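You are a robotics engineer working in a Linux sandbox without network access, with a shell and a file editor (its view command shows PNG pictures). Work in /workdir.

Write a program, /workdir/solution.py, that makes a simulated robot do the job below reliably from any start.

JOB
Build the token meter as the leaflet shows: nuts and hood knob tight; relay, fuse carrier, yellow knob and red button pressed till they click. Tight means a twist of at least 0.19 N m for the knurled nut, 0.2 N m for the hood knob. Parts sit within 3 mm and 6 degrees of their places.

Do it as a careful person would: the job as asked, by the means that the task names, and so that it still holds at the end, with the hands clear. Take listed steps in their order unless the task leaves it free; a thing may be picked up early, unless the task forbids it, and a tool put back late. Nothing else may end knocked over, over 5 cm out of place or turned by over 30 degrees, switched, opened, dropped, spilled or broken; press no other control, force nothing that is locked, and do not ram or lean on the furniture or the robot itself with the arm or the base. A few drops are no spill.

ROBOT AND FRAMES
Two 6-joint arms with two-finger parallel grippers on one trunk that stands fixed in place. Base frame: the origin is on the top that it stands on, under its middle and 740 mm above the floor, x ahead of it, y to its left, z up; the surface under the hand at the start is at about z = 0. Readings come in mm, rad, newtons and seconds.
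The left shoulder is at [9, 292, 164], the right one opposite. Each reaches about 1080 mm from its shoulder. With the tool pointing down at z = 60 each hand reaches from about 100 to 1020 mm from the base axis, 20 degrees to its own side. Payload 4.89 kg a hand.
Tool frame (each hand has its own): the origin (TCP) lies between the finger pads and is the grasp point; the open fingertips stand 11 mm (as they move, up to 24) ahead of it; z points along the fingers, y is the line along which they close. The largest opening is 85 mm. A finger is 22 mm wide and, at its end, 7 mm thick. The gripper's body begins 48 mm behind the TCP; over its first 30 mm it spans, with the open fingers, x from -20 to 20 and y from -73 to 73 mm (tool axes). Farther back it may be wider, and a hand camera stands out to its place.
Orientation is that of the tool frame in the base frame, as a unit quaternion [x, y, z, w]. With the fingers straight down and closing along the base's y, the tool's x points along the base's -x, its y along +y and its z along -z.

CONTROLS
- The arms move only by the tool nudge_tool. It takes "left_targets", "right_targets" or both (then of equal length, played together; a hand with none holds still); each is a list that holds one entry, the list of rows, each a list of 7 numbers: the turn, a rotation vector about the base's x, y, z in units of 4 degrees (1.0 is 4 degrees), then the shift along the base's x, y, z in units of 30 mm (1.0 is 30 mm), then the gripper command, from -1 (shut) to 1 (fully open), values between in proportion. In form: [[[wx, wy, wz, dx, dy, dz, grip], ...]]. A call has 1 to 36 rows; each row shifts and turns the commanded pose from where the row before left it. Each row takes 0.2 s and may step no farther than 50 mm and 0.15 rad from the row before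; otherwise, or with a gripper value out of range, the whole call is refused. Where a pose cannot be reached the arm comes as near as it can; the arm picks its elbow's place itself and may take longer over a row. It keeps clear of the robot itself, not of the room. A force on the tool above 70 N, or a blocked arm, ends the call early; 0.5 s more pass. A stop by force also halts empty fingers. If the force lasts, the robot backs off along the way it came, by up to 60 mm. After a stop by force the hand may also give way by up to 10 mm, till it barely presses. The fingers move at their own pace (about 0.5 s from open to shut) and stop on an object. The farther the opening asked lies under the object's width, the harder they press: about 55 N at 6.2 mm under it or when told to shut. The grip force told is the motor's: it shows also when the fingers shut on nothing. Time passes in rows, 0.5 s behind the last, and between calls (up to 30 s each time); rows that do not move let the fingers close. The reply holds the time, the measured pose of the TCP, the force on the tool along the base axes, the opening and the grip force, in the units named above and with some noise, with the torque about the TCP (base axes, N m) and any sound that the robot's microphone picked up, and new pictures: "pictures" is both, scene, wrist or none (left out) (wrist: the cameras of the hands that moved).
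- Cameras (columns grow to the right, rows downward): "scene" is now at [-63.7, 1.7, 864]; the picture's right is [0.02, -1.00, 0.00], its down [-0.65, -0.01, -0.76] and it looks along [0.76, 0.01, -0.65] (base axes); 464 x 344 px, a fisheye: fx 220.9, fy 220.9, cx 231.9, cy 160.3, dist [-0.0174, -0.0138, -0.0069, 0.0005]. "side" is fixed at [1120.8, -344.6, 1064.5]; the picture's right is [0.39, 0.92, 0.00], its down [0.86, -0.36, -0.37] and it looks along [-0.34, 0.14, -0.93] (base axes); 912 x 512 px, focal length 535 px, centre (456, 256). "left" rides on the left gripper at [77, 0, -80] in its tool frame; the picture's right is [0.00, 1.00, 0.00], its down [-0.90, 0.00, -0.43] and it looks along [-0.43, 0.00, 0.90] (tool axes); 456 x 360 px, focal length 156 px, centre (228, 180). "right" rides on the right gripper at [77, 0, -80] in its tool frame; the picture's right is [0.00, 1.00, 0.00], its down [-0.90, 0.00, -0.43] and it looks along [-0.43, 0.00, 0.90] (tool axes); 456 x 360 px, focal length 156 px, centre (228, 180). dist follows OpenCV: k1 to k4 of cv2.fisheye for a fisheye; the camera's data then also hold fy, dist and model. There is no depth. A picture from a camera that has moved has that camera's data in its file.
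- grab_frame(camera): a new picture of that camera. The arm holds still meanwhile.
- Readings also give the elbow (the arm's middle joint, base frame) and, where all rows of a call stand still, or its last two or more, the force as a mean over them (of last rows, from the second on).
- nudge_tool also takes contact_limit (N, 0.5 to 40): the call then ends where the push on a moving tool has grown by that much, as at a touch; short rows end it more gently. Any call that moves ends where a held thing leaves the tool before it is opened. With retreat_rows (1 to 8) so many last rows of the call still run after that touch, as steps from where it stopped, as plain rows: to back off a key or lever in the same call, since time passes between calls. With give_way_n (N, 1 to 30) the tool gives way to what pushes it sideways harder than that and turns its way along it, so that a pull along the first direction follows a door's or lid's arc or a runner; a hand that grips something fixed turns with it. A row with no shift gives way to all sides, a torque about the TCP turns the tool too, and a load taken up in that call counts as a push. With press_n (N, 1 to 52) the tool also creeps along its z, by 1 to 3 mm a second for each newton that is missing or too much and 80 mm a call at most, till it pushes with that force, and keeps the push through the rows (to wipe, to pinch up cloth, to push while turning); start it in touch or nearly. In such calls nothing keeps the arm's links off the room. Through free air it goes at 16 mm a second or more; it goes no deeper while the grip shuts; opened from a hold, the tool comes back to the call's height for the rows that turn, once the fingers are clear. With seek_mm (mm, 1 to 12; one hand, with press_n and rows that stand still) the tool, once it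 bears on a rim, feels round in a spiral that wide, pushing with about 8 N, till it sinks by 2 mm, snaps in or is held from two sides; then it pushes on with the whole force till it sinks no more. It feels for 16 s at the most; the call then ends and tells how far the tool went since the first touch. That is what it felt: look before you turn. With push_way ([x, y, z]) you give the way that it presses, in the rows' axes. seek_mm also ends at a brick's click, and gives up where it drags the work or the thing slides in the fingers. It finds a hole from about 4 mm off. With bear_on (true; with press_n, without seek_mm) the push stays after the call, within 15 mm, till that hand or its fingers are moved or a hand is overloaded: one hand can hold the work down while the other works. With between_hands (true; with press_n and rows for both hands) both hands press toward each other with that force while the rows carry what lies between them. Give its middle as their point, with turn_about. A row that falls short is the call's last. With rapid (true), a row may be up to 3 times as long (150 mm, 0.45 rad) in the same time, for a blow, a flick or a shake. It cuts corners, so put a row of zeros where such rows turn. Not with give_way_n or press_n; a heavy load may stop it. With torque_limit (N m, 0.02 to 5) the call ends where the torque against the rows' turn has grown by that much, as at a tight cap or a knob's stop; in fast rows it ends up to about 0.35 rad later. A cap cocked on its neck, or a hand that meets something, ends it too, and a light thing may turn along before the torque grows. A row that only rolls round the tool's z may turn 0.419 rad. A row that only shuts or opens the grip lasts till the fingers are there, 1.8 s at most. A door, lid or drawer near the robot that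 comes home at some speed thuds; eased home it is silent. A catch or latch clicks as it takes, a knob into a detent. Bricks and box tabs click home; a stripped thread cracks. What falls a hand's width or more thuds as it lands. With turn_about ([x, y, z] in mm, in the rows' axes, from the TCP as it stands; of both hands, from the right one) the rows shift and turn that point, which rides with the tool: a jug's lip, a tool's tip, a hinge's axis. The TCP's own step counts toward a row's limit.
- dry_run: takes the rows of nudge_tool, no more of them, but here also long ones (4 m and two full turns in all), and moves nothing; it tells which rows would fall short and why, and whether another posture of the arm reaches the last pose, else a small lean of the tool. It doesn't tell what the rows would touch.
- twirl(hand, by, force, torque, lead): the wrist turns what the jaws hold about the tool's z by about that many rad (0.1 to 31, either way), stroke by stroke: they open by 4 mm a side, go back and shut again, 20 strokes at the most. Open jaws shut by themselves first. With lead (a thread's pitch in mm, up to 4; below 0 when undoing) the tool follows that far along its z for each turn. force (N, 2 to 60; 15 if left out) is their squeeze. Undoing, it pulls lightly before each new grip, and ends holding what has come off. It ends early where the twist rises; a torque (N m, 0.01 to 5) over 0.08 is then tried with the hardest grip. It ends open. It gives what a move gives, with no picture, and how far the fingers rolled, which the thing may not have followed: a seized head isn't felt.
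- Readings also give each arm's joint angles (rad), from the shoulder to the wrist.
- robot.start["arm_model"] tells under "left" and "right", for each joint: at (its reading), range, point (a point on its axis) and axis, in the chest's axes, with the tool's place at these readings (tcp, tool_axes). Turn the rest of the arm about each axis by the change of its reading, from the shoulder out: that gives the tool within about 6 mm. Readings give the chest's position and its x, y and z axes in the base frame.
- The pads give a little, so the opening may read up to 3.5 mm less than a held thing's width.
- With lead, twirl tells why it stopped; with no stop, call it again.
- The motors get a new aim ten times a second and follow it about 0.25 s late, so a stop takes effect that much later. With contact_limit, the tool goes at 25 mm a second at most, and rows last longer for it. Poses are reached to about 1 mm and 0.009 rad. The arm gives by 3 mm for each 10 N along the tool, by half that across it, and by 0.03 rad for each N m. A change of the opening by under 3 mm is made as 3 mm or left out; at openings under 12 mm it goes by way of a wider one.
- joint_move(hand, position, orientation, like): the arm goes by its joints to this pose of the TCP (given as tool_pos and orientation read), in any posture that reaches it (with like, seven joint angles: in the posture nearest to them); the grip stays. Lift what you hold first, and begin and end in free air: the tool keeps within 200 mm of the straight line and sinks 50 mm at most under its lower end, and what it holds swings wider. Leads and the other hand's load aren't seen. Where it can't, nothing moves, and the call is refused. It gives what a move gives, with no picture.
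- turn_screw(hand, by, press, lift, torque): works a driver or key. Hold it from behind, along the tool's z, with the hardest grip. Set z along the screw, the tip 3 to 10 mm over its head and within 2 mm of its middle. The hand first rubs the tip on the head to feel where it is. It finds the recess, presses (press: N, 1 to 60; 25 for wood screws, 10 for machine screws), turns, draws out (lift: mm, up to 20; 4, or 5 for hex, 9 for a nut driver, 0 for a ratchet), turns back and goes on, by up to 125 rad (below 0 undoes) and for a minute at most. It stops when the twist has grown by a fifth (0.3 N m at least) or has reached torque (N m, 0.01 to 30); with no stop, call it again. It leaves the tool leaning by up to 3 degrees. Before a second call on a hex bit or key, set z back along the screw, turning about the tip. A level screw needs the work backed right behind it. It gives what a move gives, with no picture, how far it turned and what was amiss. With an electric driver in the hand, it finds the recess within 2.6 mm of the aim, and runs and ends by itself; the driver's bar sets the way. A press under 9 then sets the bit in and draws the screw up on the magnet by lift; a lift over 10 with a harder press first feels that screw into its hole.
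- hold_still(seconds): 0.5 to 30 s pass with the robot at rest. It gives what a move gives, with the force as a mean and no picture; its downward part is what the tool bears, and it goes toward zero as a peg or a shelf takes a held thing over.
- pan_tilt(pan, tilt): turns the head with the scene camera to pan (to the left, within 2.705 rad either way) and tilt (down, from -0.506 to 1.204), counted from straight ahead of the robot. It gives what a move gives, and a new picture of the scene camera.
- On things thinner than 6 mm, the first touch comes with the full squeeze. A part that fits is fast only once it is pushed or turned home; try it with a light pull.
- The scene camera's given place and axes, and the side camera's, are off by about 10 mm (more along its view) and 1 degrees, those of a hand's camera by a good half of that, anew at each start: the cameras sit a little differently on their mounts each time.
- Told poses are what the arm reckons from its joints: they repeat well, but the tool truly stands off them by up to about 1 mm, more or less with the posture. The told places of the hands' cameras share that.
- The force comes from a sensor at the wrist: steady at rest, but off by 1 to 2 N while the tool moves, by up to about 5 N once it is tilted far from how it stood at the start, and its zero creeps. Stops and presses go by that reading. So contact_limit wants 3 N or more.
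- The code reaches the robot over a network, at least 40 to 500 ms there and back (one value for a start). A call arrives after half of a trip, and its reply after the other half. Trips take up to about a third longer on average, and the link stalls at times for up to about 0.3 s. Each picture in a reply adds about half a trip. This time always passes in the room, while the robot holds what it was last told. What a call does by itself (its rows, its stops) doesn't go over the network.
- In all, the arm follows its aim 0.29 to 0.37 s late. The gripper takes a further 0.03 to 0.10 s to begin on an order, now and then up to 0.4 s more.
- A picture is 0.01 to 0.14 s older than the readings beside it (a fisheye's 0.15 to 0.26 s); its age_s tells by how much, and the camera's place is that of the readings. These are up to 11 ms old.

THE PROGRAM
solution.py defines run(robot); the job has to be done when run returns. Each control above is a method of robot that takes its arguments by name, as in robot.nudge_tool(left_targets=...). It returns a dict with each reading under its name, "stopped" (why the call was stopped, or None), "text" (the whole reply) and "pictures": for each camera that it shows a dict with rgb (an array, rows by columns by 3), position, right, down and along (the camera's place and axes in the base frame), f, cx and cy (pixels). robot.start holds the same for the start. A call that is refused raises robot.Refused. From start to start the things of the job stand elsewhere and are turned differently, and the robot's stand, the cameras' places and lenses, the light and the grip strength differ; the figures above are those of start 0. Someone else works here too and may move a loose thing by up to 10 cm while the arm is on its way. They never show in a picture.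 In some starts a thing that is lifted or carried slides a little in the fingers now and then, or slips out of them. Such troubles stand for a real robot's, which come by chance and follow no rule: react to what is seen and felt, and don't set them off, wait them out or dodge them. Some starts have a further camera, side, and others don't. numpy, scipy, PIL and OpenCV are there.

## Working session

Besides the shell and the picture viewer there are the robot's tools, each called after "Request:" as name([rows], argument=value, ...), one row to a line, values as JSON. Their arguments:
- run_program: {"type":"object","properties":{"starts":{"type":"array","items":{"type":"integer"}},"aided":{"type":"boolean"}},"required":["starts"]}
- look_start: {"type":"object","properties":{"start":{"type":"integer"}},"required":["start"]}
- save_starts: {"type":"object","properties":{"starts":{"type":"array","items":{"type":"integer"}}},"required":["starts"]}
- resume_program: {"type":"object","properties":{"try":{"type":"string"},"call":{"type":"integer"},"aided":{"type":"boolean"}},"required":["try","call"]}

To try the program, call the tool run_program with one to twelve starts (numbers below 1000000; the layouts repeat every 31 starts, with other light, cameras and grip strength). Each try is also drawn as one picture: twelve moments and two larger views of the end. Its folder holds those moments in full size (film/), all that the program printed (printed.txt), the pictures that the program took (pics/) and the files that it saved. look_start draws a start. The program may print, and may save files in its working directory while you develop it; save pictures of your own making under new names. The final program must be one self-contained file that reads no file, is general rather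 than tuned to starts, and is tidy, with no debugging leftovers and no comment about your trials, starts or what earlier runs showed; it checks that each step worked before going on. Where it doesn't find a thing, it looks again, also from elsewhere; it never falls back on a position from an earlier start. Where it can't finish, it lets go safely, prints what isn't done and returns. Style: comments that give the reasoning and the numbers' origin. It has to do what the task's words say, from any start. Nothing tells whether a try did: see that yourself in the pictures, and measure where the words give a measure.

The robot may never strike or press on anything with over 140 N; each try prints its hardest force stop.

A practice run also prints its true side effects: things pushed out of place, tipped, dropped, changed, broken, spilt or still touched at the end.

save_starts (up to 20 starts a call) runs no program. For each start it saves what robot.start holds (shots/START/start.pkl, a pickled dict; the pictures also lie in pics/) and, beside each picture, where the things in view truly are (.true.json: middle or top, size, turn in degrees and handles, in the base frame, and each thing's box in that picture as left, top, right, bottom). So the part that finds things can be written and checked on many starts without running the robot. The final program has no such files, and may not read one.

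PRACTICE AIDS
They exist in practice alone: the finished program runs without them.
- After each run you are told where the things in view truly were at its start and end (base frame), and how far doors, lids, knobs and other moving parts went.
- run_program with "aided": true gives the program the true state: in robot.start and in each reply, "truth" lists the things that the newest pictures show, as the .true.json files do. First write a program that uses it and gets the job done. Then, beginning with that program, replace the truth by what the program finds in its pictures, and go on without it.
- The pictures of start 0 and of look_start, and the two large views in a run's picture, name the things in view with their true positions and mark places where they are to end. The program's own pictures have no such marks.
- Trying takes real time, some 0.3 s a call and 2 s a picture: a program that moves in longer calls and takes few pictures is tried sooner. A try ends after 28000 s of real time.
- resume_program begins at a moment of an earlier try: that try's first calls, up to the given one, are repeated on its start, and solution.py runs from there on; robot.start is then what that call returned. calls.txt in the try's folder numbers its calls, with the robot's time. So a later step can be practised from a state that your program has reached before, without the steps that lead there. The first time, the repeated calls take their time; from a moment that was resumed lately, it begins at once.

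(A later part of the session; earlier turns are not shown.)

```bash
cd /workdir; python3 build.py final; awk 'length>100' solution.py | wc -l; python3 -m pyflakes solution.py 2>&1 | head; grep -nE "note\(|keep\(|dump\(|DETAIL|STATE|open\(|pickle|truth|#D" solution.py; cat src/m3_edges.py src/m6a_colour.py
```

```text
2145 lines
0
python3.13: No module named pyflakes


# ---------------------------------------------------------------- fitting edges in pictures

def sample(image, pixels):
    """The colours at any array of picture positions, interpolated."""
    count = pixels.size // 2
    grid = np.resize((pixels - 0.5).astype(np.float32), (count // 1024 + 1, 1024, 2))
    found = cv2.remap(image, grid, None, cv2.INTER_LINEAR, borderMode=cv2.BORDER_REPLICATE)
    return found.reshape(-1, 3)[:count].reshape(*pixels.shape[:-1], 3)


def trust_in(slopes):
    """From 0 to 1, how surely these are edges. The grain gives about 5 grey levels a pixel."""
    return np.clip((slopes - 5) / 20, 0, 1)


def edge_offsets(image, pixels, normals, reach):
    """How far along each normal the best edge lies, and how much it is to be trusted."""
    steps = np.arange(-reach - 1.0, reach + 1.01, 0.5)
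    line = pixels[:, None] + steps[:, None] * normals[:, None]
    along = (normals[:, ::-1] * (1, -1))[:, None]
    profile = sum(sample(image, line + k * along) for k in (-1, 0, 1)) / 3
    slope = np.linalg.norm(profile[:, 2:] - profile[:, :-2], axis=-1)
    low, middle, high = slope[:, :-2], slope[:, 1:-1], slope[:, 2:]
    at = steps[2:-2]
    peaks = np.where((middle >= low) & (middle > high), middle, 0)
    best = np.arange(len(pixels)), (peaks * np.exp(-(at / reach) ** 2)).argmax(1)
    low, middle, high = low[best], middle[best], high[best]
    vertex = np.clip(0.25 * (high - low) / np.maximum(2 * middle - low - high, 1e-3), -0.5, 0.5)
    return at[best[1]] + vertex, trust_in(peaks[best])


def hand_shape(gap):
    """The fingers, their slanting links and the palm, as they stand in the camera's way."""
    g, t = gap / 2, fingertip(gap)
    links = [box(0, s * y, 39, 17, z - 8, z + 8)
             for s in (-1, 1) for y, z in np.linspace((13, -78), (g + 8, t - 45), 5)]
    outer = [box(0, s * (g + 36), 27, 44, -100, t - 52) for s in (-1, 1)]
    return Shape(fill=finger_boxes(gap) + links + outer + [box(0, 0, 60, 76, -90, -66)])


def pad_edges(gap):
    """The sharp edges of the two pads that face the camera."""
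    g, t = gap / 2 + 0.13, fingertip(gap) + 0.65
    return Shape(lines=[line for s in (-1, 1) for a, b in [(s * g, s * (g + 6.7))] for line in (
        ((11, a, t - 37.5), (11, a, t - 3)), ((11, b, t - 37.5), (11, b, t - 3)),
        ((11, a, t - 37.5), (11, b, t - 37.5)), ((11, a, t - 3), (11, b, t - 3)),
        ((-11, a, t - 37.5), (-11, a, t - 3)), ((-8, a, t), (8, a, t)))])


class View:
    """The newest picture of a hand's camera."""

    def __init__(self, hand):
        picture = hand.reply['pictures'][hand.side]
        self.rgb = picture['rgb'].astype(np.float32)
        self.focal, self.centre = picture['f'], np.array([picture['cx'], picture['cy']])
        axes = np.array([picture[name] for name in ('right', 'down', 'along')]).T
        self.told = pose(picture['position'], Rotation.from_matrix(axes).as_matrix())
        self.hand, self.tool, self.gap = hand, hand.tool, hand.gap
        self.fingers = hand_shape(self.gap)

    def colours(self):
        eye, rays = self.camera[:3, 3], self.rays
        ground = eye[:2] - eye[2] * rays[..., :2] / np.minimum(rays[..., 2:], -1e-3)
        return Colours(self.rgb, silhouette(self, self.tool, self.fingers.boxes), ground)

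    def rays(self):
        """The direction in which each pixel looks."""
        rows, columns = np.indices(self.rgb.shape[:2]) + 0.5
        local = (np.dstack([columns, rows]) - self.centre) / self.focal
        return np.dstack([local, np.ones_like(rows)]) @ self.camera[:3, :3].T

    def sharpness(self):
        slopes = np.dstack([cv2.Sobel(self.rgb, -1, *way) / 8 for way in ((1, 0), (0, 1))])
        return trust_in(np.linalg.norm(slopes, axis=-1))

    @property
    def camera(self):
        return self.told @ self.hand.mount

    def project(self, points):
        camera = self.camera
        local = (points - camera[:3, 3]) @ camera[:3, :3]
        return self.focal * local[..., :2] / np.maximum(local[..., 2:], 1) + self.centre

    def shows(self, points, screens):
        """Whether each point lies in the picture and behind none of the (pose, shape) screens."""
        shown = (np.abs(self.project(points) - self.centre) < self.centre - 4).all(-1)
        for T, shape in screens:
            back = inv(T)
            shown[shown] = ~shape.hides(apply(back, self.camera[:3, 3]),
                                        apply(back, points[shown]), 0.8)
        return shown

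    def edge_points(self, shape, T, screens):
        """The visible edge points of a shape in the pose T, their pixels and their normals."""
        eye = apply(inv(T), self.camera[:3, 3])
        points, tangents = shape.edges(eye, 2 * np.linalg.norm(eye) / self.focal)
        shown = ~shape.hides(eye, points) & self.shows(apply(T, points), screens)
        points, tangents = points[shown], tangents[shown]
        pixels = self.project(apply(T, points))
        along = unit(self.project(apply(T, points + 0.1 * tangents)) - pixels)
        return points, pixels, along[:, ::-1] * (1, -1)

    def stray_edges(self, shape, T, screens):
        """The length of the edges that cross the shape's plain faces, and that of its own."""
        own = self.edge_points(shape, T, ())[1].astype(int)
        if len(own) < 3:
            return np.zeros(2)
        plain = np.ones(self.rgb.shape[:2], np.uint8)
        plain[own[:, 1], own[:, 0]] = 0
        plain = (cv2.distanceTransform(plain, cv2.DIST_L2, 3) > 2.5) & covered(own, plain.shape)
        eye, rays = self.camera[:3, 3], self.rays[plain]
        depths = shape.depths(apply(inv(T), eye), rays @ T[:3, :3]).min(1, keepdims=True)
        hit = np.isfinite(depths[:, 0])
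        shown = self.shows(eye + rays[hit] * depths[hit], screens)
        # An edge is some 3 pixels wide, and the shape's own points lie 2 pixels apart.
        return np.array([self.sharpness[plain][hit][shown].sum() / 3, 2 * len(own)])


def align(sights, spread, reaches):
    """Finds the numbers with which the edges of shapes fall on the edges in pictures.

    sights(numbers) lists (view, shape, pose, screens). The numbers start at 0 and are expected
    within spread. Each round looks for edges within its reach, in pixels. Returns the numbers
    and the share of the visible edges that was found.
    """
    numbers, prior = np.zeros(len(spread)), 0.25 / np.square(spread)
    for reach in reaches:
        varied = [sights(numbers + step) for step in 0.01 * np.eye(len(numbers))]
        slopes, found = [], []
        for k, (view, shape, T, screens) in enumerate(sights(numbers)):
            points, pixels, normals = view.edge_points(shape, T, screens)
            if len(points):
                moved = np.array([view.project(apply(other[k][2], points)) for other in varied])
                slopes.append(((moved - pixels) * normals).sum(-1).T / 0.01)
                found.append(edge_offsets(view.rgb, pixels, normals, reach))
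        if not slopes:
            return numbers, 0.0
        slopes, (offsets, trust), step = np.vstack(slopes), np.hstack(found), 0 * numbers
        for _ in range(6):
            weights = trust / (1 + ((offsets - slopes @ step) / (0.25 * reach)) ** 2)
            step = np.linalg.solve(slopes.T @ (slopes * weights[:, None]) + np.diag(prior),
                                   slopes.T @ (weights * offsets) - prior * numbers)
        numbers = numbers + step
    # A handful of points proves little, so ten are counted as missed.
    return numbers, np.sum(trust * (np.abs(offsets - slopes @ step) < 0.7)) / (len(trust) + 10)


def has_slid(before, after, shape, held):
    """Whether a part has moved in the fingers between two pictures of that hand's camera.

    The pads let it move only in their own plane, which shifts it up or down the picture.
    """
    fingers = [(before.tool, before.fingers)]
    _, pixels, normals = before.edge_points(shape, before.tool @ held, fingers)
    if not len(pixels):
        return False
    offsets, trust = edge_offsets(before.rgb, pixels, normals, 3)
    pixels, weights = pixels + offsets[:, None] * normals, trust * normals[:, 1] ** 2
    shifts, matches = np.arange(-12, 13), []
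    for rows in shifts:
        offsets, trust = edge_offsets(after.rgb, pixels + (0, rows), normals, 1.5)
        matches.append(np.sum(weights * trust * (np.abs(offsets) < 0.7)))
    still = np.abs(shifts) < 2
    note('slide', weights.sum(), np.array(matches).round().astype(int))  #D
    # Other light and another background alone leave half of the edges or more where they were.
    stayed = np.array(matches)[still].max()
    return stayed < 0.4 * weights.sum() or max(matches) > 1.3 * stayed + 2


# ---------------------------------------------------------------- finding things by colour

# Each paint from shade to glare, as a camera shows it where it shows the mat like MAT. Veiled is
# the cover's handle as seen through the cover.
MAT = (97, 148, 190)
PAINTS = {
    'grey': ((35, 42, 45), (110, 128, 133), (250, 255, 255)),
    'white': ((110, 122, 126), (255, 255, 255)),
    'beige': ((55, 60, 52), (183, 190, 172), (255, 255, 242)),
    'black': ((0, 2, 6), (6, 18, 34), (50, 60, 70)),
    'green': ((3, 20, 8), (15, 75, 35), (50, 135, 85), (120, 165, 150)),
    'blue': ((0, 12, 60), (10, 48, 135), (50, 122, 215), (160, 208, 253)),
    'red': ((70, 10, 15), (190, 40, 45), (253, 180, 190)),
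    'orange': ((110, 55, 20), (225, 145, 55), (255, 200, 75), (250, 205, 150)),
    'veiled': ((225, 145, 55), (250, 205, 150), (195, 185, 178)),
    'brass': ((35, 35, 12), (107, 88, 25), (225, 195, 100), (250, 245, 215)),
    'yellow': ((70, 65, 15), (225, 215, 70), (255, 255, 190)),
}


def tones(rgb, mat):
    """Two colour ratios and the lightness against the mat. Adding 40 calms the dark pixels."""
    logs = np.log(np.asarray(rgb, np.float32) + 40)
    light = logs.mean(-1) - np.log(np.float32(mat) + 40).mean()
    return np.array([logs[..., 0] - logs[..., 1], logs[..., 1] - logs[..., 2], light / 3])


def likeness(seen, wanted, width):
    """From 0 to 1, how near each seen tone comes to any of the wanted ones."""
    miss = functools.reduce(np.minimum, (sum((a - b) ** 2 for a, b in zip(seen, tone))
                                         for tone in wanted))
    return 1 / (1 + (miss / width ** 2) ** 2)


def covered(pixels, size):
    """A mask of the convex hull round these pixels."""
    hull = cv2.convexHull(np.ascontiguousarray(pixels, np.int32))
    return cv2.fillConvexPoly(np.zeros(size, np.uint8), hull, 1) > 0


class Colours:
    """For each pixel of a picture, how much speaks for a paint and against the mat."""

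    def __init__(self, rgb, fingers, ground):
        # Glare and shade change the mat's colour, but smoothly, while things have sharp outlines.
        logs = np.log(cv2.GaussianBlur(rgb, (0, 0), 1.2) + 40)
        slope = np.hypot(cv2.Sobel(logs, -1, 1, 0), cv2.Sobel(logs, -1, 0, 1)).max(-1) / 8
        blueness = logs[..., 2:] - logs[..., :2]
        blue = (blueness > (0.12, 0.04)).all(-1) & (blueness[..., 0] < 0.9) & (rgb[..., 2] > 50)
        smooth = np.uint8(blue & (slope < 0.02) & ~fingers)
        patches = cv2.connectedComponents(smooth, connectivity=4)[1]
        areas = np.r_[0, np.bincount(patches.ravel())[1:]]
        self.bare = (areas > max(0.1 * areas.max(), 300))[patches]
        self.table, mat = np.ones(self.bare.shape, bool), np.float32(MAT)
        if self.bare.any():
            # Things and fingers cut the mat into patches, but it is one rectangle.
            low, high = np.quantile(ground[self.bare], (0.001, 0.999), axis=0)
            self.table = ((ground > low) & (ground < high)).all(-1)
            mat = np.median(rgb[self.bare], 0)
        self.rgb, self.fingers, self.reference, self.known = rgb, fingers, mat, {}
        self.tones = tones(cv2.GaussianBlur(rgb, (3, 3), 0.6), mat)
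        local = mat
        weights = np.float32(self.bare)
        for size in ((81, 81), (25, 25)):
            local = ((cv2.blur(rgb * weights[..., None], size) + 0.03 * local)
                     / (cv2.blur(weights, size)[..., None] + 0.03))
        self.mat = self.shaded(local)

    def shaded(self, colour):
        """How near each pixel comes to this colour of the picture, in light or shadow."""
        shades = (tones(colour * shade, self.reference) for shade in (0.5, 0.65, 0.8, 1, 1.1))
        return likeness(self.tones, shades, 0.08)

    def explained(self, paint, where, sought):
        """How well a thing of that paint, seen where the mask is set, explains each pixel."""
        # Greys differ in lightness alone, so against them only what this picture shows counts.
        if sought in ('black', 'white') and paint in ('grey', 'white', 'beige') and where.any():
            return where * self.shaded(np.median(self.rgb[where], 0))
        return where * self.like(PAINTS[paint])

    def like(self, marks):
        """How near each pixel comes to the scale that runs through these colours."""
        if marks not in self.known:
            scale = np.vstack([np.linspace(a, b, 6) for a, b in zip(marks, marks[1:])])
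            self.known[marks] = likeness(self.tones, tones(scale, MAT).T, 0.14)
        return self.known[marks]

    def evidence(self, paint, rival):
        """From -1 to 1. rival tells how well each pixel is explained by something else."""
        like = self.like(PAINTS[paint])
        found = like - rival - 0.3 * (1 - like) * (1 - rival)
        return np.where(self.bare, np.minimum(found, -0.5), found)


def silhouette(view, T, boxes):
    """The pixels that these boxes cover, and two more all round."""
    mask = np.zeros(view.rgb.shape[:2], bool)
    for b in boxes:
        ends = np.array(box_lines(b))
        points = apply(T, np.linspace(ends[:, 0], ends[:, 1], 12).reshape(-1, 3))
        points = points[apply(inv(view.camera), points)[:, 2] > 5]
        if len(points):
            mask |= covered(view.project(points), mask.shape)
    return cv2.dilate(np.uint8(mask), np.ones((5, 5), np.uint8)) > 0


class Search:
    """Looks for one kind of thing in some views.

    The blanked things are left out of the pictures. On the backdrop's things, which the part may
    lie against, only what differs from their own paint counts.
    """

    def __init__(self, kind, views, blanked=(), backdrop=()):
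        self.kind, self.views, self.images = kind, views, []
        for view in views:
            colours = view.colours
            shown, rival = colours.table.copy(), colours.mat
            for thing in backdrop:
                for paint, boxes in thing.kind.coats():
                    there = silhouette(view, thing.pose, boxes) & ~colours.fingers
                    shown |= there
                    rival = np.maximum(rival, colours.explained(paint, there, kind.paints[0]))
            shown &= ~colours.fingers
            for T, boxes in (solid for thing in blanked for solid in thing.solids()):
                shown &= ~silhouette(view, T, boxes)
            layers = [shown * colours.evidence(paint, rival) for paint in kind.paints]
            self.images.append(np.float32(np.dstack([*layers, shown])))

    def read(self, k, points):
        """The evidence for both paints, and whether the place is shown at all."""
        view = self.views[k]
        pixels = view.project(points)
        inside = (np.abs(pixels - view.centre) < view.centre).all(-1, keepdims=True)
        return sample(self.images[k], pixels) * inside

    def leads(self, area, heights, chance=lambda points: 1):
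        """Points at these heights where the paints gather in all views, the likeliest first."""
        ticks = (np.arange(*ends, 4.0) for ends in area)
        grid = np.stack(np.meshgrid(*ticks, heights), -1)
        # The black of a nut's hole would lead into every deep shadow.
        paints = [1] if self.kind is NUT else [0, 1]
        read = sum(np.stack([layers[..., paints].max(-1), layers[..., 2]])
                   for layers in (self.read(k, grid) for k in range(len(self.views))))
        width = np.ptp(self.kind.shape.edges(np.zeros(3), 5)[0], axis=0)[:2].mean()
        found = cv2.GaussianBlur(np.maximum(read[0] / (read[1] + 0.5), 0), (0, 0), width / 16)
        grid, found = grid.reshape(-1, 3)[found.ravel() > 0.02], found[found > 0.02]
        found = found * chance(grid)
        while found.any():
            place = grid[found.argmax()]
            note('lead', place, found.max())  #D
            yield place
            found[np.linalg.norm((grid - place)[:, :2], axis=1) < width / 2 + 18] = 0

    def contrast(self, T, offsets=np.zeros((1, 3))):
        """For each offset from the pose T, how much more paint lies in the outline than round it.

        It is near 1 for a perfect match, and near 0 on bare mat or inside a larger patch.
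        """
        shape, size = self.kind.shape, np.array(self.kind.size)
        middle, rim = size * (0, 0, 0.5), 2.5 + 0.04 * size.max()
        radius = np.linalg.norm(size) / 2 + rim
        grid = np.mgrid[-radius:radius:0.6 * rim, -radius:radius:0.6 * rim].reshape(2, -1).T
        sums = np.zeros((2, 2, len(offsets)))
        for k, view in enumerate(self.views):
            eye = apply(inv(T), view.camera[:3, 3])
            across = np.linalg.svd([middle - eye])[2][1:]
            rays = middle - eye + grid @ across
            inner, outer = shape.depths(eye, rays), shape.depths(eye, rays, rim)
            hit = np.isfinite(inner.min(1))
            near = np.isfinite(outer.min(1)) & ~hit
            for j, (depths, chosen) in enumerate(((inner, hit), (outer, near))):
                depths = depths[chosen]
                points = apply(T, eye + rays[chosen] * depths.min(1, keepdims=True))
                read = self.read(k, points + offsets[:, None])
                second = (depths.argmin(1) > 0) | (self.kind is COVER and eye[2] < 0)
                paint = np.where(second, read[..., 1], read[..., 0])
                sums[j] += np.array([paint.sum(1), read[..., 2].sum(1)]) / max(len(points), 1)
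        # What is hardly shown must not score high.
        inside, around = sums[:, 0] / (sums[:, 1] + 0.25)
        return (inside - around) / 2

    def improve(self, frame, rest, turns, *ticks):
        """The best contrast among these turns and shifts of the frame, and that frame."""
        offsets = np.array(list(itertools.product(*ticks)))
        scores = np.array([self.contrast(frame @ spin @ rest, offsets) for spin in turns])
        i, j = np.unravel_index(scores.argmax(), scores.shape)
        return scores[i, j], shift(*offsets[j]) @ frame @ turns[i]

    def level_poses(self, area, rests):
        """The poses in which the part matches best if it rests in one of these ways."""
        kind, rough = self.kind, []
        ticks = np.linspace(-1, 1, 7) * (0.25 * max(kind.size) + 4)
        for rest in rests:
            yaws = range(0, 360 // (len(kind.turns) if abs(rest[2, 2]) > 0.7 else 1), 15)
            low, high = (corner[2] for corner in extent(kind, rest))
            turns = [turn('z', yaw) for yaw in yaws]
            leads = self.leads(area, [0.4 * low + 0.6 * high])
            # Shadows give false leads for the small black parts, which are round and quickly tried.
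            for lead in itertools.islice(leads, 30 if len(turns) == 1 else 6):
                rough.append((*self.improve(flat(*lead[:2]), rest, turns, ticks, ticks, [0]), rest))
        for _, frame, rest in sorted(rough, key=lambda found: -found[0])[:2 + len(rests)]:
            for scale in (2, 4, 8):
                turns = [turn('z', yaw / scale) for yaw in range(-24, 25, 12)]
                frame = self.improve(frame, rest, turns, ticks / scale, ticks / scale, [0])[1]
            yield frame @ rest

    def free_poses(self, point):
        """For each way up, the poses near the point in which the part matches best."""
        kind = self.kind
        span = 0.15 * max(kind.size) + 4
        wide, near = (np.linspace(-span, span, count) for count in (5, 3))
        tilts = range(0, 31 if kind is HOOD else 181, 30)
        for tilt, spin in itertools.product(tilts, range(0, 360, 45)):
            if spin >= 360 / len(kind.turns) or spin and tilt in (0, 180):
                continue
            rest = turn('y', tilt) @ turn('z', spin) @ shift(z=-kind.size[2] / 2)
            # The colours alone hardly tell a half turn; the edges do.
            for half in (0, 180):
                turns = [turn('z', half + yaw) for yaw in range(0, 180, 15)]
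                frame = self.improve(shift(*point), rest, turns, wide, wide, wide)[1]
                for scale in (3, 4, 8, 12):
                    turns = [turn(axis, angle / scale) for axis in 'xyz' for angle in (-40, 40)]
                    ticks = [near / scale] * 3
                    score, frame = self.improve(frame, rest, [np.eye(4), *turns], *ticks)
                yield score, frame @ rest
```

```bash
cd /workdir; cp solution.py final_B.py; cp -r src src_ctx12b
```

```text
(no output)
```

Request:
run_program(starts=[152,153,154,155,156,157,158,159,160,161,162,163])

```text
start 152: the program ran to its end; ended at 3113 s after 1025 calls; force stops 0; side effects: none; picture: runs/031_start152/film.png
truly, at the start (base frame, mm): timer board middle [789.0, -486.0, 13.0], turned -75.0 degrees; transformer middle [976.0, -313.0, 16.0], turned -96.0 degrees; token track middle [916.0, -456.0, 12.0], turned -105.0 degrees; gauge rail middle [888.0, -328.0, 6.0], turned -142.0 degrees; round magnet middle [856.0, 27.0, 9.0], turned 132.0 degrees; track cover middle [948.0, -65.0, 9.0], turned -127.0 degrees; cash cup middle [766.0, -361.0, 20.0], turned -126.0 degrees; meter hood middle [704.0, 233.0, 41.0], turned 35.0 degrees; relay middle [679.0, -357.0, 10.0], turned -5.0 degrees; fuse carrier middle [658.0, -282.0, 6.0], turned 17.0 degrees; knurled nut middle [944.0, -167.0, 8.0], turned -112.0 degrees; knurled nut middle [929.0, 181.0, 8.0], turned 4.0 degrees; hood knob middle [810.0, 57.0, 9.0], turned 113.0 degrees; minutes knob middle [670.0, -467.0, 9.0], turned -138.0 degrees; return button middle [997.0, 259.0, 9.0], turned -65.0 degrees; meter leaflet middle [507.0, -241.0, 133.0], turned 88.0 degrees
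truly, at the end (base frame, mm): timer board middle [744.0, -219.0, 29.0], turned 90.0 degrees; transformer middle [827.0, -239.0, 24.0], turned -90.0 degrees; token track middle [747.0, -94.0, 20.0], turned 90.0 degrees; gauge rail middle [759.0, -101.0, 25.0], turned -90.0 degrees; round magnet middle [739.0, -83.0, 22.0], turned -141.0 degrees; track cover middle [746.0, -95.0, 41.0], turned -90.0 degrees; cash cup middle [826.0, -87.0, 28.0], turned -90.0 degrees; meter hood middle [785.0, -150.0, 49.0], turned 90.0 degrees; relay middle [827.0, -195.0, 24.0], turned 91.0 degrees; fuse carrier middle [825.0, -157.0, 26.0], turned -90.0 degrees; knurled nut middle [754.0, -135.0, 43.0], turned -46.0 degrees; knurled nut middle [738.0, -55.0, 43.0], turned 103.0 degrees; hood knob middle [784.0, -175.0, 78.0], turned -106.0 degrees; minutes knob middle [784.0, -238.0, 80.0], turned -30.0 degrees; return button middle [787.0, -50.0, 80.0], turned 32.0 degrees; meter leaflet middle [507.0, -241.0, 133.0], turned 88.0 degrees
transformer: the part slipped out of the right hand
fuse carrier: the fuse carrier does not click
cash cup: the cash cup has slid in the fingers
hood knob: the part slipped out of the right hand
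The token meter is built.

start 153: the program ran to its end; ended at 2260 s after 775 calls; force stops 0; side effects: none; picture: runs/031_start153/film.png
truly, at the start (base frame, mm): timer board middle [500.0, -528.0, 13.0], turned -164.0 degrees; transformer middle [886.0, -474.0, 16.0], turned -44.0 degrees; token track middle [709.0, -669.0, 12.0], turned -18.0 degrees; gauge rail middle [920.0, -299.0, 6.0], turned -46.0 degrees; round magnet middle [782.0, -444.0, 9.0], turned 57.0 degrees; track cover middle [935.0, -118.0, 9.0], turned -164.0 degrees; cash cup middle [848.0, -632.0, 20.0], turned 154.0 degrees; meter hood middle [686.0, 154.0, 41.0], turned 77.0 degrees; relay middle [669.0, -452.0, 10.0], turned -62.0 degrees; fuse carrier middle [899.0, -539.0, 6.0], turned -69.0 degrees; knurled nut middle [961.0, -44.0, 8.0], turned -40.0 degrees; knurled nut middle [759.0, -57.0, 8.0], turned 51.0 degrees; hood knob middle [657.0, -118.0, 9.0], turned -23.0 degrees; minutes knob middle [824.0, -456.0, 9.0], turned -147.0 degrees; return button middle [916.0, 40.0, 9.0], turned 134.0 degrees; meter leaflet middle [488.0, -245.0, 133.0], turned 86.0 degrees
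truly, at the end (base frame, mm): timer board middle [744.0, -321.0, 29.0], turned 90.0 degrees; transformer middle [826.0, -341.0, 24.0], turned 91.0 degrees; token track middle [745.0, -195.0, 20.0], turned 90.0 degrees; gauge rail middle [757.0, -202.0, 25.0], turned -89.0 degrees; round magnet middle [735.0, -183.0, 22.0], turned 140.0 degrees; track cover middle [745.0, -196.0, 41.0], turned -89.0 degrees; cash cup middle [825.0, -188.0, 28.0], turned 91.0 degrees; meter hood middle [784.0, -251.0, 49.0], turned 90.0 degrees; relay middle [826.0, -295.0, 24.0], turned -89.0 degrees; fuse carrier middle [826.0, -258.0, 23.0], turned 90.0 degrees; knurled nut middle [754.0, -235.0, 43.0], turned 37.0 degrees; knurled nut middle [737.0, -155.0, 43.0], turned 126.0 degrees; hood knob middle [784.0, -275.0, 78.0], turned 52.0 degrees; minutes knob middle [784.0, -338.0, 80.0], turned -43.0 degrees; return button middle [786.0, -150.0, 80.0], turned -143.0 degrees; meter leaflet middle [488.0, -245.0, 133.0], turned 86.0 degrees
relay: the relay does not click
The token meter is built.

start 154: the program ran to its end; ended at 2338 s after 827 calls; force stops 0; side effects: none; picture: runs/031_start154/film.png
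truly, at the start (base frame, mm): timer board middle [580.0, -651.0, 13.0], turned 85.0 degrees; transformer middle [805.0, -496.0, 16.0], turned 165.0 degrees; token track middle [939.0, -434.0, 12.0], turned 73.0 degrees; gauge rail middle [762.0, -88.0, 6.0], turned -75.0 degrees; round magnet middle [752.0, -444.0, 9.0], turned 75.0 degrees; track cover middle [946.0, -246.0, 9.0], turned 124.0 degrees; cash cup middle [918.0, -568.0, 20.0], turned -82.0 degrees; meter hood middle [783.0, 96.0, 41.0], turned -127.0 degrees; relay middle [779.0, -552.0, 10.0], turned 93.0 degrees; fuse carrier middle [809.0, -647.0, 6.0], turned -105.0 degrees; knurled nut middle [915.0, -145.0, 8.0], turned 8.0 degrees; knurled nut middle [987.0, -89.0, 8.0], turned 20.0 degrees; hood knob middle [1004.0, 19.0, 9.0], turned 8.0 degrees; minutes knob middle [982.0, -656.0, 9.0], turned 94.0 degrees; return button middle [886.0, -85.0, 9.0], turned -92.0 degrees; meter leaflet middle [495.0, -304.0, 133.0], turned 90.0 degrees
truly, at the end (base frame, mm): timer board middle [745.0, -319.0, 29.0], turned 90.0 degrees; transformer middle [827.0, -340.0, 24.0], turned -90.0 degrees; token track middle [747.0, -194.0, 20.0], turned 90.0 degrees; gauge rail middle [759.0, -201.0, 25.0], turned -90.0 degrees; round magnet middle [739.0, -182.0, 22.0], turned -173.0 degrees; track cover middle [747.0, -194.0, 41.0], turned -90.0 degrees; cash cup middle [827.0, -188.0, 28.0], turned -89.0 degrees; meter hood middle [784.0, -249.0, 49.0], turned 90.0 degrees; relay middle [827.0, -294.0, 24.0], turned 90.0 degrees; fuse carrier middle [827.0, -257.0, 23.0], turned 90.0 degrees; knurled nut middle [755.0, -234.0, 43.0], turned -71.0 degrees; knurled nut middle [739.0, -154.0, 43.0],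 turned 106.0 degrees; hood knob middle [785.0, -274.0, 78.0], turned 76.0 degrees; minutes knob middle [785.0, -337.0, 80.0], turned 177.0 degrees; return button middle [788.0, -149.0, 80.0], turned -2.0 degrees; meter leaflet middle [495.0, -304.0, 133.0], turned 90.0 degrees
token track: the part slipped out of the right hand
token track: the part slipped out of the right hand
track cover: the track cover has slid in the fingers
knurled nut: the fingers closed to 13.3 mm on the knurled nut
The token meter is built.

start 155: the program ran to its end; ended at 2433 s after 784 calls; force stops 0; side effects: none; picture: runs/031_start155/film.png
truly, at the start (base frame, mm): timer board middle [723.0, -383.0, 13.0], turned 101.0 degrees; transformer middle [847.0, -331.0, 16.0], turned 103.0 degrees; token track middle [899.0, -547.0, 12.0], turned 51.0 degrees; gauge rail middle [930.0, -172.0, 6.0], turned -4.0 degrees; round magnet middle [943.0, -371.0, 9.0], turned 0.0 degrees; track cover middle [970.0, -89.0, 9.0], turned 89.0 degrees; cash cup middle [717.0, -526.0, 20.0], turned -177.0 degrees; meter hood middle [830.0, 85.0, 41.0], turned -3.0 degrees; relay middle [913.0, -449.0, 10.0], turned -85.0 degrees; fuse carrier middle [831.0, -405.0, 6.0], turned -115.0 degrees; knurled nut middle [665.0, -10.0, 8.0], turned -143.0 degrees; knurled nut middle [632.0, -134.0, 8.0], turned 57.0 degrees; hood knob middle [828.0, 209.0, 9.0], turned 165.0 degrees; minutes knob middle [601.0, -546.0, 9.0], turned 175.0 degrees; return button middle [742.0, 229.0, 9.0], turned -81.0 degrees; meter leaflet middle [486.0, -231.0, 133.0], turned 86.0 degrees
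truly, at the end (base frame, mm): timer board middle [743.0, -221.0, 29.0], turned 90.0 degrees; transformer middle [826.0, -241.0, 24.0], turned -90.0 degrees; token track middle [745.0, -95.0, 20.0], turned 90.0 degrees; gauge rail middle [757.0, -102.0, 25.0], turned 90.0 degrees; round magnet middle [736.0, -83.0, 22.0], turned 88.0 degrees; track cover middle [745.0, -96.0, 41.0], turned 90.0 degrees; cash cup middle [825.0, -89.0, 28.0], turned -90.0 degrees; meter hood middle [783.0, -151.0, 49.0], turned 90.0 degrees; relay middle [826.0, -195.0, 24.0], turned 90.0 degrees; fuse carrier middle [826.0, -158.0, 23.0], turned 90.0 degrees; knurled nut middle [737.0, -56.0, 43.0], turned -50.0 degrees; knurled nut middle [754.0, -136.0, 43.0], turned 99.0 degrees; hood knob middle [784.0, -175.0, 78.0], turned -97.0 degrees; minutes knob middle [784.0, -238.0, 80.0], turned -82.0 degrees; return button middle [786.0, -50.0, 80.0], turned 18.0 degrees
relay: the relay does not click
relay: the fingers closed to 8.0 mm on the relay
The token meter is built.

start 156: the program ran to its end; ended at 2812 s after 923 calls; force stops 0; side effects: none; picture: runs/031_start156/film.png
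truly, at the start (base frame, mm): timer board middle [600.0, -607.0, 13.0], turned -33.0 degrees; transformer middle [735.0, -441.0, 16.0], turned -1.0 degrees; token track middle [952.0, -261.0, 12.0], turned -56.0 degrees; gauge rail middle [803.0, -448.0, 6.0], turned 98.0 degrees; round magnet middle [642.0, -170.0, 9.0], turned 35.0 degrees; track cover middle [952.0, -164.0, 9.0], turned 172.0 degrees; cash cup middle [772.0, -705.0, 20.0], turned -115.0 degrees; meter hood middle [700.0, 128.0, 41.0], turned 42.0 degrees; relay middle [933.0, -518.0, 10.0], turned 160.0 degrees; fuse carrier middle [860.0, -530.0, 6.0], turned -71.0 degrees; knurled nut middle [870.0, 177.0, 8.0], turned -179.0 degrees; knurled nut middle [891.0, 43.0, 8.0], turned -81.0 degrees; hood knob middle [913.0, -8.0, 9.0], turned 38.0 degrees; minutes knob middle [787.0, -581.0, 9.0], turned -49.0 degrees; return button middle [986.0, -99.0, 9.0], turned 167.0 degrees; meter leaflet middle [484.0, -291.0, 133.0], turned 81.0 degrees
truly, at the end (base frame, mm): timer board middle [745.0, -321.0, 29.0], turned 90.0 degrees; transformer middle [827.0, -340.0, 24.0], turned -90.0 degrees; token track middle [747.0, -195.0, 20.0], turned 90.0 degrees; gauge rail middle [759.0, -203.0, 25.0], turned 90.0 degrees; round magnet middle [738.0, -183.0, 22.0], turned 87.0 degrees; track cover middle [747.0, -195.0, 41.0], turned 90.0 degrees; cash cup middle [826.0, -188.0, 28.0], turned -89.0 degrees; meter hood middle [785.0, -250.0, 49.0], turned 90.0 degrees; relay middle [827.0, -295.0, 24.0], turned -90.0 degrees; fuse carrier middle [827.0, -258.0, 23.0], turned 91.0 degrees; knurled nut middle [755.0, -235.0, 43.0], turned -82.0 degrees; knurled nut middle [739.0, -155.0, 43.0],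 turned -14.0 degrees; hood knob middle [785.0, -275.0, 78.0], turned 116.0 degrees; minutes knob middle [785.0, -338.0, 80.0], turned 57.0 degrees; return button middle [788.0, -150.0, 80.0], turned -103.0 degrees; meter leaflet middle [484.0, -291.0, 133.0], turned 81.0 degrees
relay: the relay has slid in the fingers
relay: the relay does not click
fuse carrier: the fuse carrier does not click
The token meter is built.

start 157: the program ran to its end; ended at 2220 s after 830 calls; force stops 0; side effects: none; picture: runs/031_start157/film.png
truly, at the start (base frame, mm): timer board middle [812.0, -546.0, 13.0], turned -149.0 degrees; transformer middle [669.0, -593.0, 16.0], turned -37.0 degrees; token track middle [902.0, -409.0, 12.0], turned 68.0 degrees; gauge rail middle [637.0, -230.0, 6.0], turned -136.0 degrees; round magnet middle [1002.0, 35.0, 9.0], turned -119.0 degrees; track cover middle [922.0, -61.0, 9.0], turned 105.0 degrees; cash cup middle [815.0, -675.0, 20.0], turned 81.0 degrees; meter hood middle [631.0, 173.0, 41.0], turned -60.0 degrees; relay middle [685.0, -381.0, 10.0], turned -149.0 degrees; fuse carrier middle [914.0, -187.0, 6.0], turned 11.0 degrees; knurled nut middle [967.0, 150.0, 8.0], turned 38.0 degrees; knurled nut middle [860.0, 10.0, 8.0], turned 91.0 degrees; hood knob middle [929.0, 202.0, 9.0], turned -17.0 degrees; minutes knob middle [916.0, -287.0, 9.0], turned 51.0 degrees; return button middle [801.0, 130.0, 9.0], turned -91.0 degrees; meter leaflet middle [473.0, -225.0, 133.0], turned 88.0 degrees
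truly, at the end (base frame, mm): timer board middle [746.0, -270.0, 29.0], turned 90.0 degrees; transformer middle [828.0, -290.0, 24.0], turned 89.0 degrees; token track middle [748.0, -145.0, 20.0], turned 90.0 degrees; gauge rail middle [760.0, -153.0, 25.0], turned -90.0 degrees; round magnet middle [740.0, -133.0, 22.0], turned -38.0 degrees; track cover middle [748.0, -144.0, 41.0], turned 90.0 degrees; cash cup middle [828.0, -138.0, 28.0], turned 90.0 degrees; meter hood middle [786.0, -200.0, 49.0], turned 90.0 degrees; relay middle [827.0, -245.0, 24.0], turned -90.0 degrees; fuse carrier middle [827.0, -208.0, 23.0], turned 90.0 degrees; knurled nut middle [740.0, -105.0, 43.0], turned 126.0 degrees; knurled nut middle [755.0, -185.0, 43.0], turned -178.0 degrees; hood knob middle [785.0, -225.0, 78.0], turned 56.0 degrees; minutes knob middle [785.0, -288.0, 80.0], turned 123.0 degrees; return button middle [789.0, -100.0, 80.0], turned -14.0 degrees
relay: the relay does not click
The token meter is built.

start 158: the program ran to its end; ended at 2172 s after 840 calls; force stops 0; side effects: none; picture: runs/031_start158/film.png
truly, at the start (base frame, mm): timer board middle [729.0, -417.0, 13.0], turned 52.0 degrees; transformer middle [867.0, -540.0, 16.0], turned 18.0 degrees; token track middle [981.0, -433.0, 12.0], turned 73.0 degrees; gauge rail middle [663.0, -150.0, 6.0], turned -104.0 degrees; round magnet middle [944.0, -56.0, 9.0], turned 124.0 degrees; track cover middle [917.0, -155.0, 9.0], turned 92.0 degrees; cash cup middle [840.0, -412.0, 20.0], turned 144.0 degrees; meter hood middle [717.0, 186.0, 41.0], turned -175.0 degrees; relay middle [652.0, -333.0, 10.0], turned -14.0 degrees; fuse carrier middle [924.0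, -338.0, 6.0], turned 148.0 degrees; knurled nut middle [912.0, 313.0, 8.0], turned -81.0 degrees; knurled nut middle [712.0, 14.0, 8.0], turned -137.0 degrees; hood knob middle [868.0, 29.0, 9.0], turned 123.0 degrees; minutes knob middle [777.0, -549.0, 9.0], turned 13.0 degrees; return button middle [977.0, 8.0, 9.0], turned -160.0 degrees; meter leaflet middle [501.0, -279.0, 133.0], turned 90.0 degrees
truly, at the end (base frame, mm): timer board middle [745.0, -220.0, 29.0], turned 90.0 degrees; transformer middle [827.0, -240.0, 24.0], turned -90.0 degrees; token track middle [748.0, -95.0, 20.0], turned 90.0 degrees; gauge rail middle [760.0, -103.0, 25.0], turned -90.0 degrees; round magnet middle [739.0, -83.0, 22.0], turned -160.0 degrees; track cover middle [747.0, -95.0, 41.0], turned 90.0 degrees; cash cup middle [827.0, -88.0, 28.0], turned 90.0 degrees; meter hood middle [786.0, -149.0, 49.0], turned 90.0 degrees; relay middle [827.0, -195.0, 24.0], turned 90.0 degrees; fuse carrier middle [827.0, -158.0, 23.0], turned 90.0 degrees; knurled nut middle [739.0, -55.0, 43.0], turned -6.0 degrees; knurled nut middle [755.0, -135.0, 43.0], turned -42.0 degrees; hood knob middle [785.0, -175.0, 78.0], turned -137.0 degrees; minutes knob middle [785.0, -238.0, 80.0], turned 111.0 degrees; return button middle [788.0, -50.0, 80.0], turned -76.0 degrees; meter leaflet middle [501.0, -279.0, 133.0], turned 90.0 degrees
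relay: the relay does not click
relay: the fingers closed to 8.7 mm on the relay
The token meter is built.

start 159: the program ran to its end; ended at 3681 s after 1228 calls; force stops 0; side effects: none; picture: runs/031_start159/film.png
truly, at the start (base frame, mm): timer board middle [754.0, -533.0, 13.0], turned -113.0 degrees; transformer middle [856.0, -520.0, 16.0], turned -101.0 degrees; token track middle [975.0, -260.0, 12.0], turned 29.0 degrees; gauge rail middle [796.0, -319.0, 6.0], turned 89.0 degrees; round magnet middle [749.0, 56.0, 9.0], turned -144.0 degrees; track cover middle [969.0, -117.0, 9.0], turned -154.0 degrees; cash cup middle [906.0, -365.0, 20.0], turned 98.0 degrees; meter hood middle [831.0, 240.0, 41.0], turned 89.0 degrees; relay middle [704.0, -349.0, 10.0], turned -82.0 degrees; fuse carrier middle [670.0, -153.0, 6.0], turned 169.0 degrees; knurled nut middle [972.0, 22.0, 8.0], turned 73.0 degrees; knurled nut middle [984.0, 155.0, 8.0], turned -133.0 degrees; hood knob middle [702.0, 24.0, 9.0], turned 148.0 degrees; minutes knob middle [851.0, -375.0, 9.0], turned 90.0 degrees; return button middle [939.0, 311.0, 9.0], turned 73.0 degrees; meter leaflet middle [490.0, -244.0, 133.0], turned 89.0 degrees
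truly, at the end (base frame, mm): timer board middle [745.0, -220.0, 29.0], turned 90.0 degrees; transformer middle [827.0, -240.0, 24.0], turned -89.0 degrees; token track middle [748.0, -96.0, 20.0], turned 90.0 degrees; gauge rail middle [760.0, -103.0, 25.0], turned 90.0 degrees; round magnet middle [739.0, -84.0, 22.0], turned -53.0 degrees; track cover middle [748.0, -96.0, 41.0], turned -90.0 degrees; cash cup middle [827.0, -88.0, 28.0], turned 91.0 degrees; meter hood middle [786.0, -150.0, 49.0], turned 90.0 degrees; relay middle [827.0, -195.0, 24.0], turned 90.0 degrees; fuse carrier middle [827.0, -158.0, 23.0], turned -89.0 degrees; knurled nut middle [739.0, -55.0, 43.0], turned 157.0 degrees; knurled nut middle [755.0, -135.0, 43.0], turned 101.0 degrees; hood knob middle [785.0, -175.0, 78.0], turned -135.0 degrees; minutes knob middle [786.0, -238.0, 80.0], turned 169.0 degrees; return button middle [788.0, -50.0, 80.0], turned 149.0 degrees; meter leaflet middle [490.0, -244.0, 133.0], turned 89.0 degrees
relay: the part slipped out of the right hand
relay: the relay does not click
fuse carrier: the fuse carrier does not click
track cover: the part slipped out of the right hand
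knurled nut: the part slipped out of the left hand
knurled nut: the part slipped out of the left hand
hood: the hood does not go into its seat
The token meter is built.

start 160: the program ran to its end; ended at 2088 s after 739 calls; force stops 0; side effects: none; picture: runs/031_start160/film.png
truly, at the start (base frame, mm): timer board middle [692.0, -493.0, 13.0], turned 67.0 degrees; transformer middle [875.0, -503.0, 16.0], turned 163.0 degrees; token track middle [786.0, -480.0, 12.0], turned 101.0 degrees; gauge rail middle [924.0, -87.0, 6.0], turned -162.0 degrees; round magnet middle [923.0, -460.0, 9.0], turned -178.0 degrees; track cover middle [943.0, -297.0, 9.0], turned -11.0 degrees; cash cup middle [877.0, -616.0, 20.0], turned 129.0 degrees; meter hood middle [726.0, 26.0, 41.0], turned -101.0 degrees; relay middle [951.0, -505.0, 10.0], turned 80.0 degrees; fuse carrier middle [636.0, -314.0, 6.0], turned 33.0 degrees; knurled nut middle [640.0, -240.0, 8.0], turned 119.0 degrees; knurled nut middle [917.0, 14.0, 8.0], turned -44.0 degrees; hood knob middle [861.0, 43.0, 9.0], turned -147.0 degrees; minutes knob middle [670.0, -599.0, 9.0], turned -118.0 degrees; return button middle [969.0, -138.0, 9.0], turned -113.0 degrees; meter leaflet middle [490.0, -274.0, 133.0], turned 94.0 degrees
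truly, at the end (base frame, mm): timer board middle [745.0, -320.0, 29.0], turned 90.0 degrees; transformer middle [827.0, -340.0, 24.0], turned -90.0 degrees; token track middle [747.0, -194.0, 20.0], turned 90.0 degrees; gauge rail middle [759.0, -200.0, 25.0], turned -90.0 degrees; round magnet middle [738.0, -182.0, 22.0], turned -96.0 degrees; track cover middle [747.0, -194.0, 41.0], turned 90.0 degrees; cash cup middle [827.0, -188.0, 28.0], turned 91.0 degrees; meter hood middle [785.0, -249.0, 49.0], turned 90.0 degrees; relay middle [827.0, -295.0, 24.0], turned 90.0 degrees; fuse carrier middle [827.0, -258.0, 23.0], turned 90.0 degrees; knurled nut middle [755.0, -234.0, 43.0], turned -150.0 degrees; knurled nut middle [739.0, -154.0, 43.0], turned 23.0 degrees; hood knob middle [785.0, -274.0, 78.0], turned -72.0 degrees; minutes knob middle [785.0, -337.0, 80.0], turned 153.0 degrees; return button middle [788.0, -149.0, 80.0], turned -12.0 degrees; meter leaflet middle [490.0, -274.0, 133.0], turned 94.0 degrees
yellow knob: the fingers closed to 12.4 mm on the yellow knob
The token meter is built.

start 161: the program ran to its end; ended at 3262 s after 1081 calls; force stops 0; side effects: none; picture: runs/031_start161/film.png
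truly, at the start (base frame, mm): timer board middle [922.0, -349.0, 13.0], turned 179.0 degrees; transformer middle [813.0, -549.0, 16.0], turned 62.0 degrees; token track middle [792.0, -331.0, 12.0], turned 17.0 degrees; gauge rail middle [905.0, -192.0, 6.0], turned -125.0 degrees; round magnet middle [1003.0, -229.0, 9.0], turned 47.0 degrees; track cover middle [979.0, 51.0, 9.0], turned -75.0 degrees; cash cup middle [916.0, -549.0, 20.0], turned 82.0 degrees; meter hood middle [692.0, 220.0, 41.0], turned -17.0 degrees; relay middle [983.0, -451.0, 10.0], turned -180.0 degrees; fuse carrier middle [666.0, -186.0, 6.0], turned 47.0 degrees; knurled nut middle [991.0, -42.0, 8.0], turned -76.0 degrees; knurled nut middle [873.0, 66.0, 8.0], turned -157.0 degrees; hood knob middle [643.0, -88.0, 9.0], turned -84.0 degrees; minutes knob middle [658.0, -347.0, 9.0], turned -119.0 degrees; return button middle [917.0, 237.0, 9.0], turned 16.0 degrees; meter leaflet middle [501.0, -237.0, 133.0], turned 89.0 degrees
truly, at the end (base frame, mm): timer board middle [746.0, -219.0, 29.0], turned 90.0 degrees; transformer middle [827.0, -240.0, 24.0], turned 90.0 degrees; token track middle [749.0, -94.0, 20.0], turned 90.0 degrees; gauge rail middle [761.0, -101.0, 25.0], turned -90.0 degrees; round magnet middle [739.0, -82.0, 22.0], turned 151.0 degrees; track cover middle [747.0, -94.0, 41.0], turned 89.0 degrees; cash cup middle [828.0, -88.0, 28.0], turned 90.0 degrees; meter hood middle [786.0, -149.0, 49.0], turned 90.0 degrees; relay middle [828.0, -195.0, 24.0], turned 89.0 degrees; fuse carrier middle [828.0, -158.0, 23.0], turned 90.0 degrees; knurled nut middle [740.0, -55.0, 43.0], turned -9.0 degrees; knurled nut middle [756.0, -135.0, 43.0], turned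 13.0 degrees; hood knob middle [786.0, -175.0, 78.0], turned -49.0 degrees; minutes knob middle [786.0, -238.0, 80.0], turned -40.0 degrees; return button middle [789.0, -50.0, 80.0], turned 92.0 degrees; meter leaflet middle [501.0, -237.0, 133.0], turned 89.0 degrees
fuse carrier: the fuse carrier does not click
track cover: the part slipped out of the right hand
track cover: the part slipped out of the right hand
knurled nut: the part slipped out of the left hand
hood: the part slipped out of the right hand
The token meter is built.

start 162: the program ran to its end; ended at 2490 s after 855 calls; force stops 0; side effects: none; picture: runs/031_start162/film.png
truly, at the start (base frame, mm): timer board middle [732.0, -498.0, 13.0], turned -29.0 degrees; transformer middle [935.0, -358.0, 16.0], turned -31.0 degrees; token track middle [917.0, -588.0, 12.0], turned -66.0 degrees; gauge rail middle [975.0, -89.0, 6.0], turned -157.0 degrees; round magnet middle [927.0, -116.0, 9.0], turned 32.0 degrees; track cover middle [956.0, 44.0, 9.0], turned 88.0 degrees; cash cup middle [668.0, -607.0, 20.0], turned -122.0 degrees; meter hood middle [720.0, 125.0, 41.0], turned -59.0 degrees; relay middle [637.0, -514.0, 10.0], turned -59.0 degrees; fuse carrier middle [762.0, -359.0, 6.0], turned 66.0 degrees; knurled nut middle [894.0, 254.0, 8.0], turned -52.0 degrees; knurled nut middle [949.0, -296.0, 8.0], turned -6.0 degrees; hood knob middle [917.0, 158.0, 9.0], turned 31.0 degrees; minutes knob middle [715.0, -363.0, 9.0], turned 95.0 degrees; return button middle [899.0, 111.0, 9.0], turned -167.0 degrees; meter leaflet middle [474.0, -277.0, 133.0], turned 84.0 degrees
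truly, at the end (base frame, mm): timer board middle [745.0, -270.0, 29.0], turned 90.0 degrees; transformer middle [827.0, -290.0, 24.0], turned 90.0 degrees; token track middle [748.0, -146.0, 20.0], turned 90.0 degrees; gauge rail middle [761.0, -153.0, 25.0], turned -90.0 degrees; round magnet middle [739.0, -134.0, 22.0], turned 139.0 degrees; track cover middle [748.0, -145.0, 41.0], turned 90.0 degrees; cash cup middle [827.0, -139.0, 28.0], turned -90.0 degrees; meter hood middle [786.0, -200.0, 49.0], turned 90.0 degrees; relay middle [827.0, -245.0, 24.0], turned 90.0 degrees; fuse carrier middle [827.0, -208.0, 23.0], turned 90.0 degrees; knurled nut middle [755.0, -185.0, 43.0], turned 34.0 degrees; knurled nut middle [739.0, -105.0, 43.0], turned 66.0 degrees; hood knob middle [785.0, -225.0, 78.0], turned 124.0 degrees; minutes knob middle [785.0, -288.0, 80.0], turned 144.0 degrees; return button middle [788.0, -100.0, 80.0], turned -76.0 degrees; meter leaflet middle [474.0, -277.0, 133.0], turned 84.0 degrees
relay: the relay does not click
The token meter is built.

start 163: the program ran to its end; ended at 2139 s after 730 calls; force stops 0; side effects: none; picture: runs/031_start163/film.png
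truly, at the start (base frame, mm): timer board middle [603.0, -594.0, 13.0], turned -157.0 degrees; transformer middle [815.0, -710.0, 16.0], turned -85.0 degrees; token track middle [775.0, -512.0, 12.0], turned -158.0 degrees; gauge rail middle [890.0, -701.0, 6.0], turned 1.0 degrees; round magnet middle [925.0, -410.0, 9.0], turned -37.0 degrees; track cover middle [843.0, -82.0, 9.0], turned -178.0 degrees; cash cup middle [955.0, -516.0, 20.0], turned -113.0 degrees; meter hood middle [682.0, 75.0, 41.0], turned 180.0 degrees; relay middle [809.0, -408.0, 10.0], turned 179.0 degrees; fuse carrier middle [901.0, -601.0, 6.0], turned -137.0 degrees; knurled nut middle [947.0, -213.0, 8.0], turned -146.0 degrees; knurled nut middle [837.0, -11.0, 8.0], turned 155.0 degrees; hood knob middle [910.0, 65.0, 9.0], turned 138.0 degrees; minutes knob middle [632.0, -351.0, 9.0], turned -1.0 degrees; return button middle [886.0, 229.0, 9.0], turned -172.0 degrees; meter leaflet middle [473.0, -254.0, 133.0], turned 85.0 degrees
truly, at the end (base frame, mm): timer board middle [744.0, -320.0, 29.0], turned 90.0 degrees; transformer middle [826.0, -340.0, 24.0], turned 91.0 degrees; token track middle [745.0, -195.0, 20.0], turned 90.0 degrees; gauge rail middle [757.0, -203.0, 25.0], turned 91.0 degrees; round magnet middle [737.0, -184.0, 22.0], turned 68.0 degrees; track cover middle [745.0, -195.0, 41.0], turned -90.0 degrees; cash cup middle [826.0, -188.0, 28.0], turned 89.0 degrees; meter hood middle [784.0, -250.0, 49.0], turned 90.0 degrees; relay middle [826.0, -295.0, 24.0], turned 90.0 degrees; fuse carrier middle [826.0, -258.0, 23.0], turned 90.0 degrees; knurled nut middle [738.0, -155.0, 43.0], turned -80.0 degrees; knurled nut middle [754.0, -235.0, 43.0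], turned -126.0 degrees; hood knob middle [784.0, -275.0, 78.0], turned -131.0 degrees; minutes knob middle [784.0, -338.0, 80.0], turned 83.0 degrees; return button middle [787.0, -150.0, 80.0], turned -90.0 degrees; meter leaflet middle [473.0, -254.0, 133.0], turned 85.0 degrees
cash cup: the cash cup is not where it was seen
The token meter is built.
```

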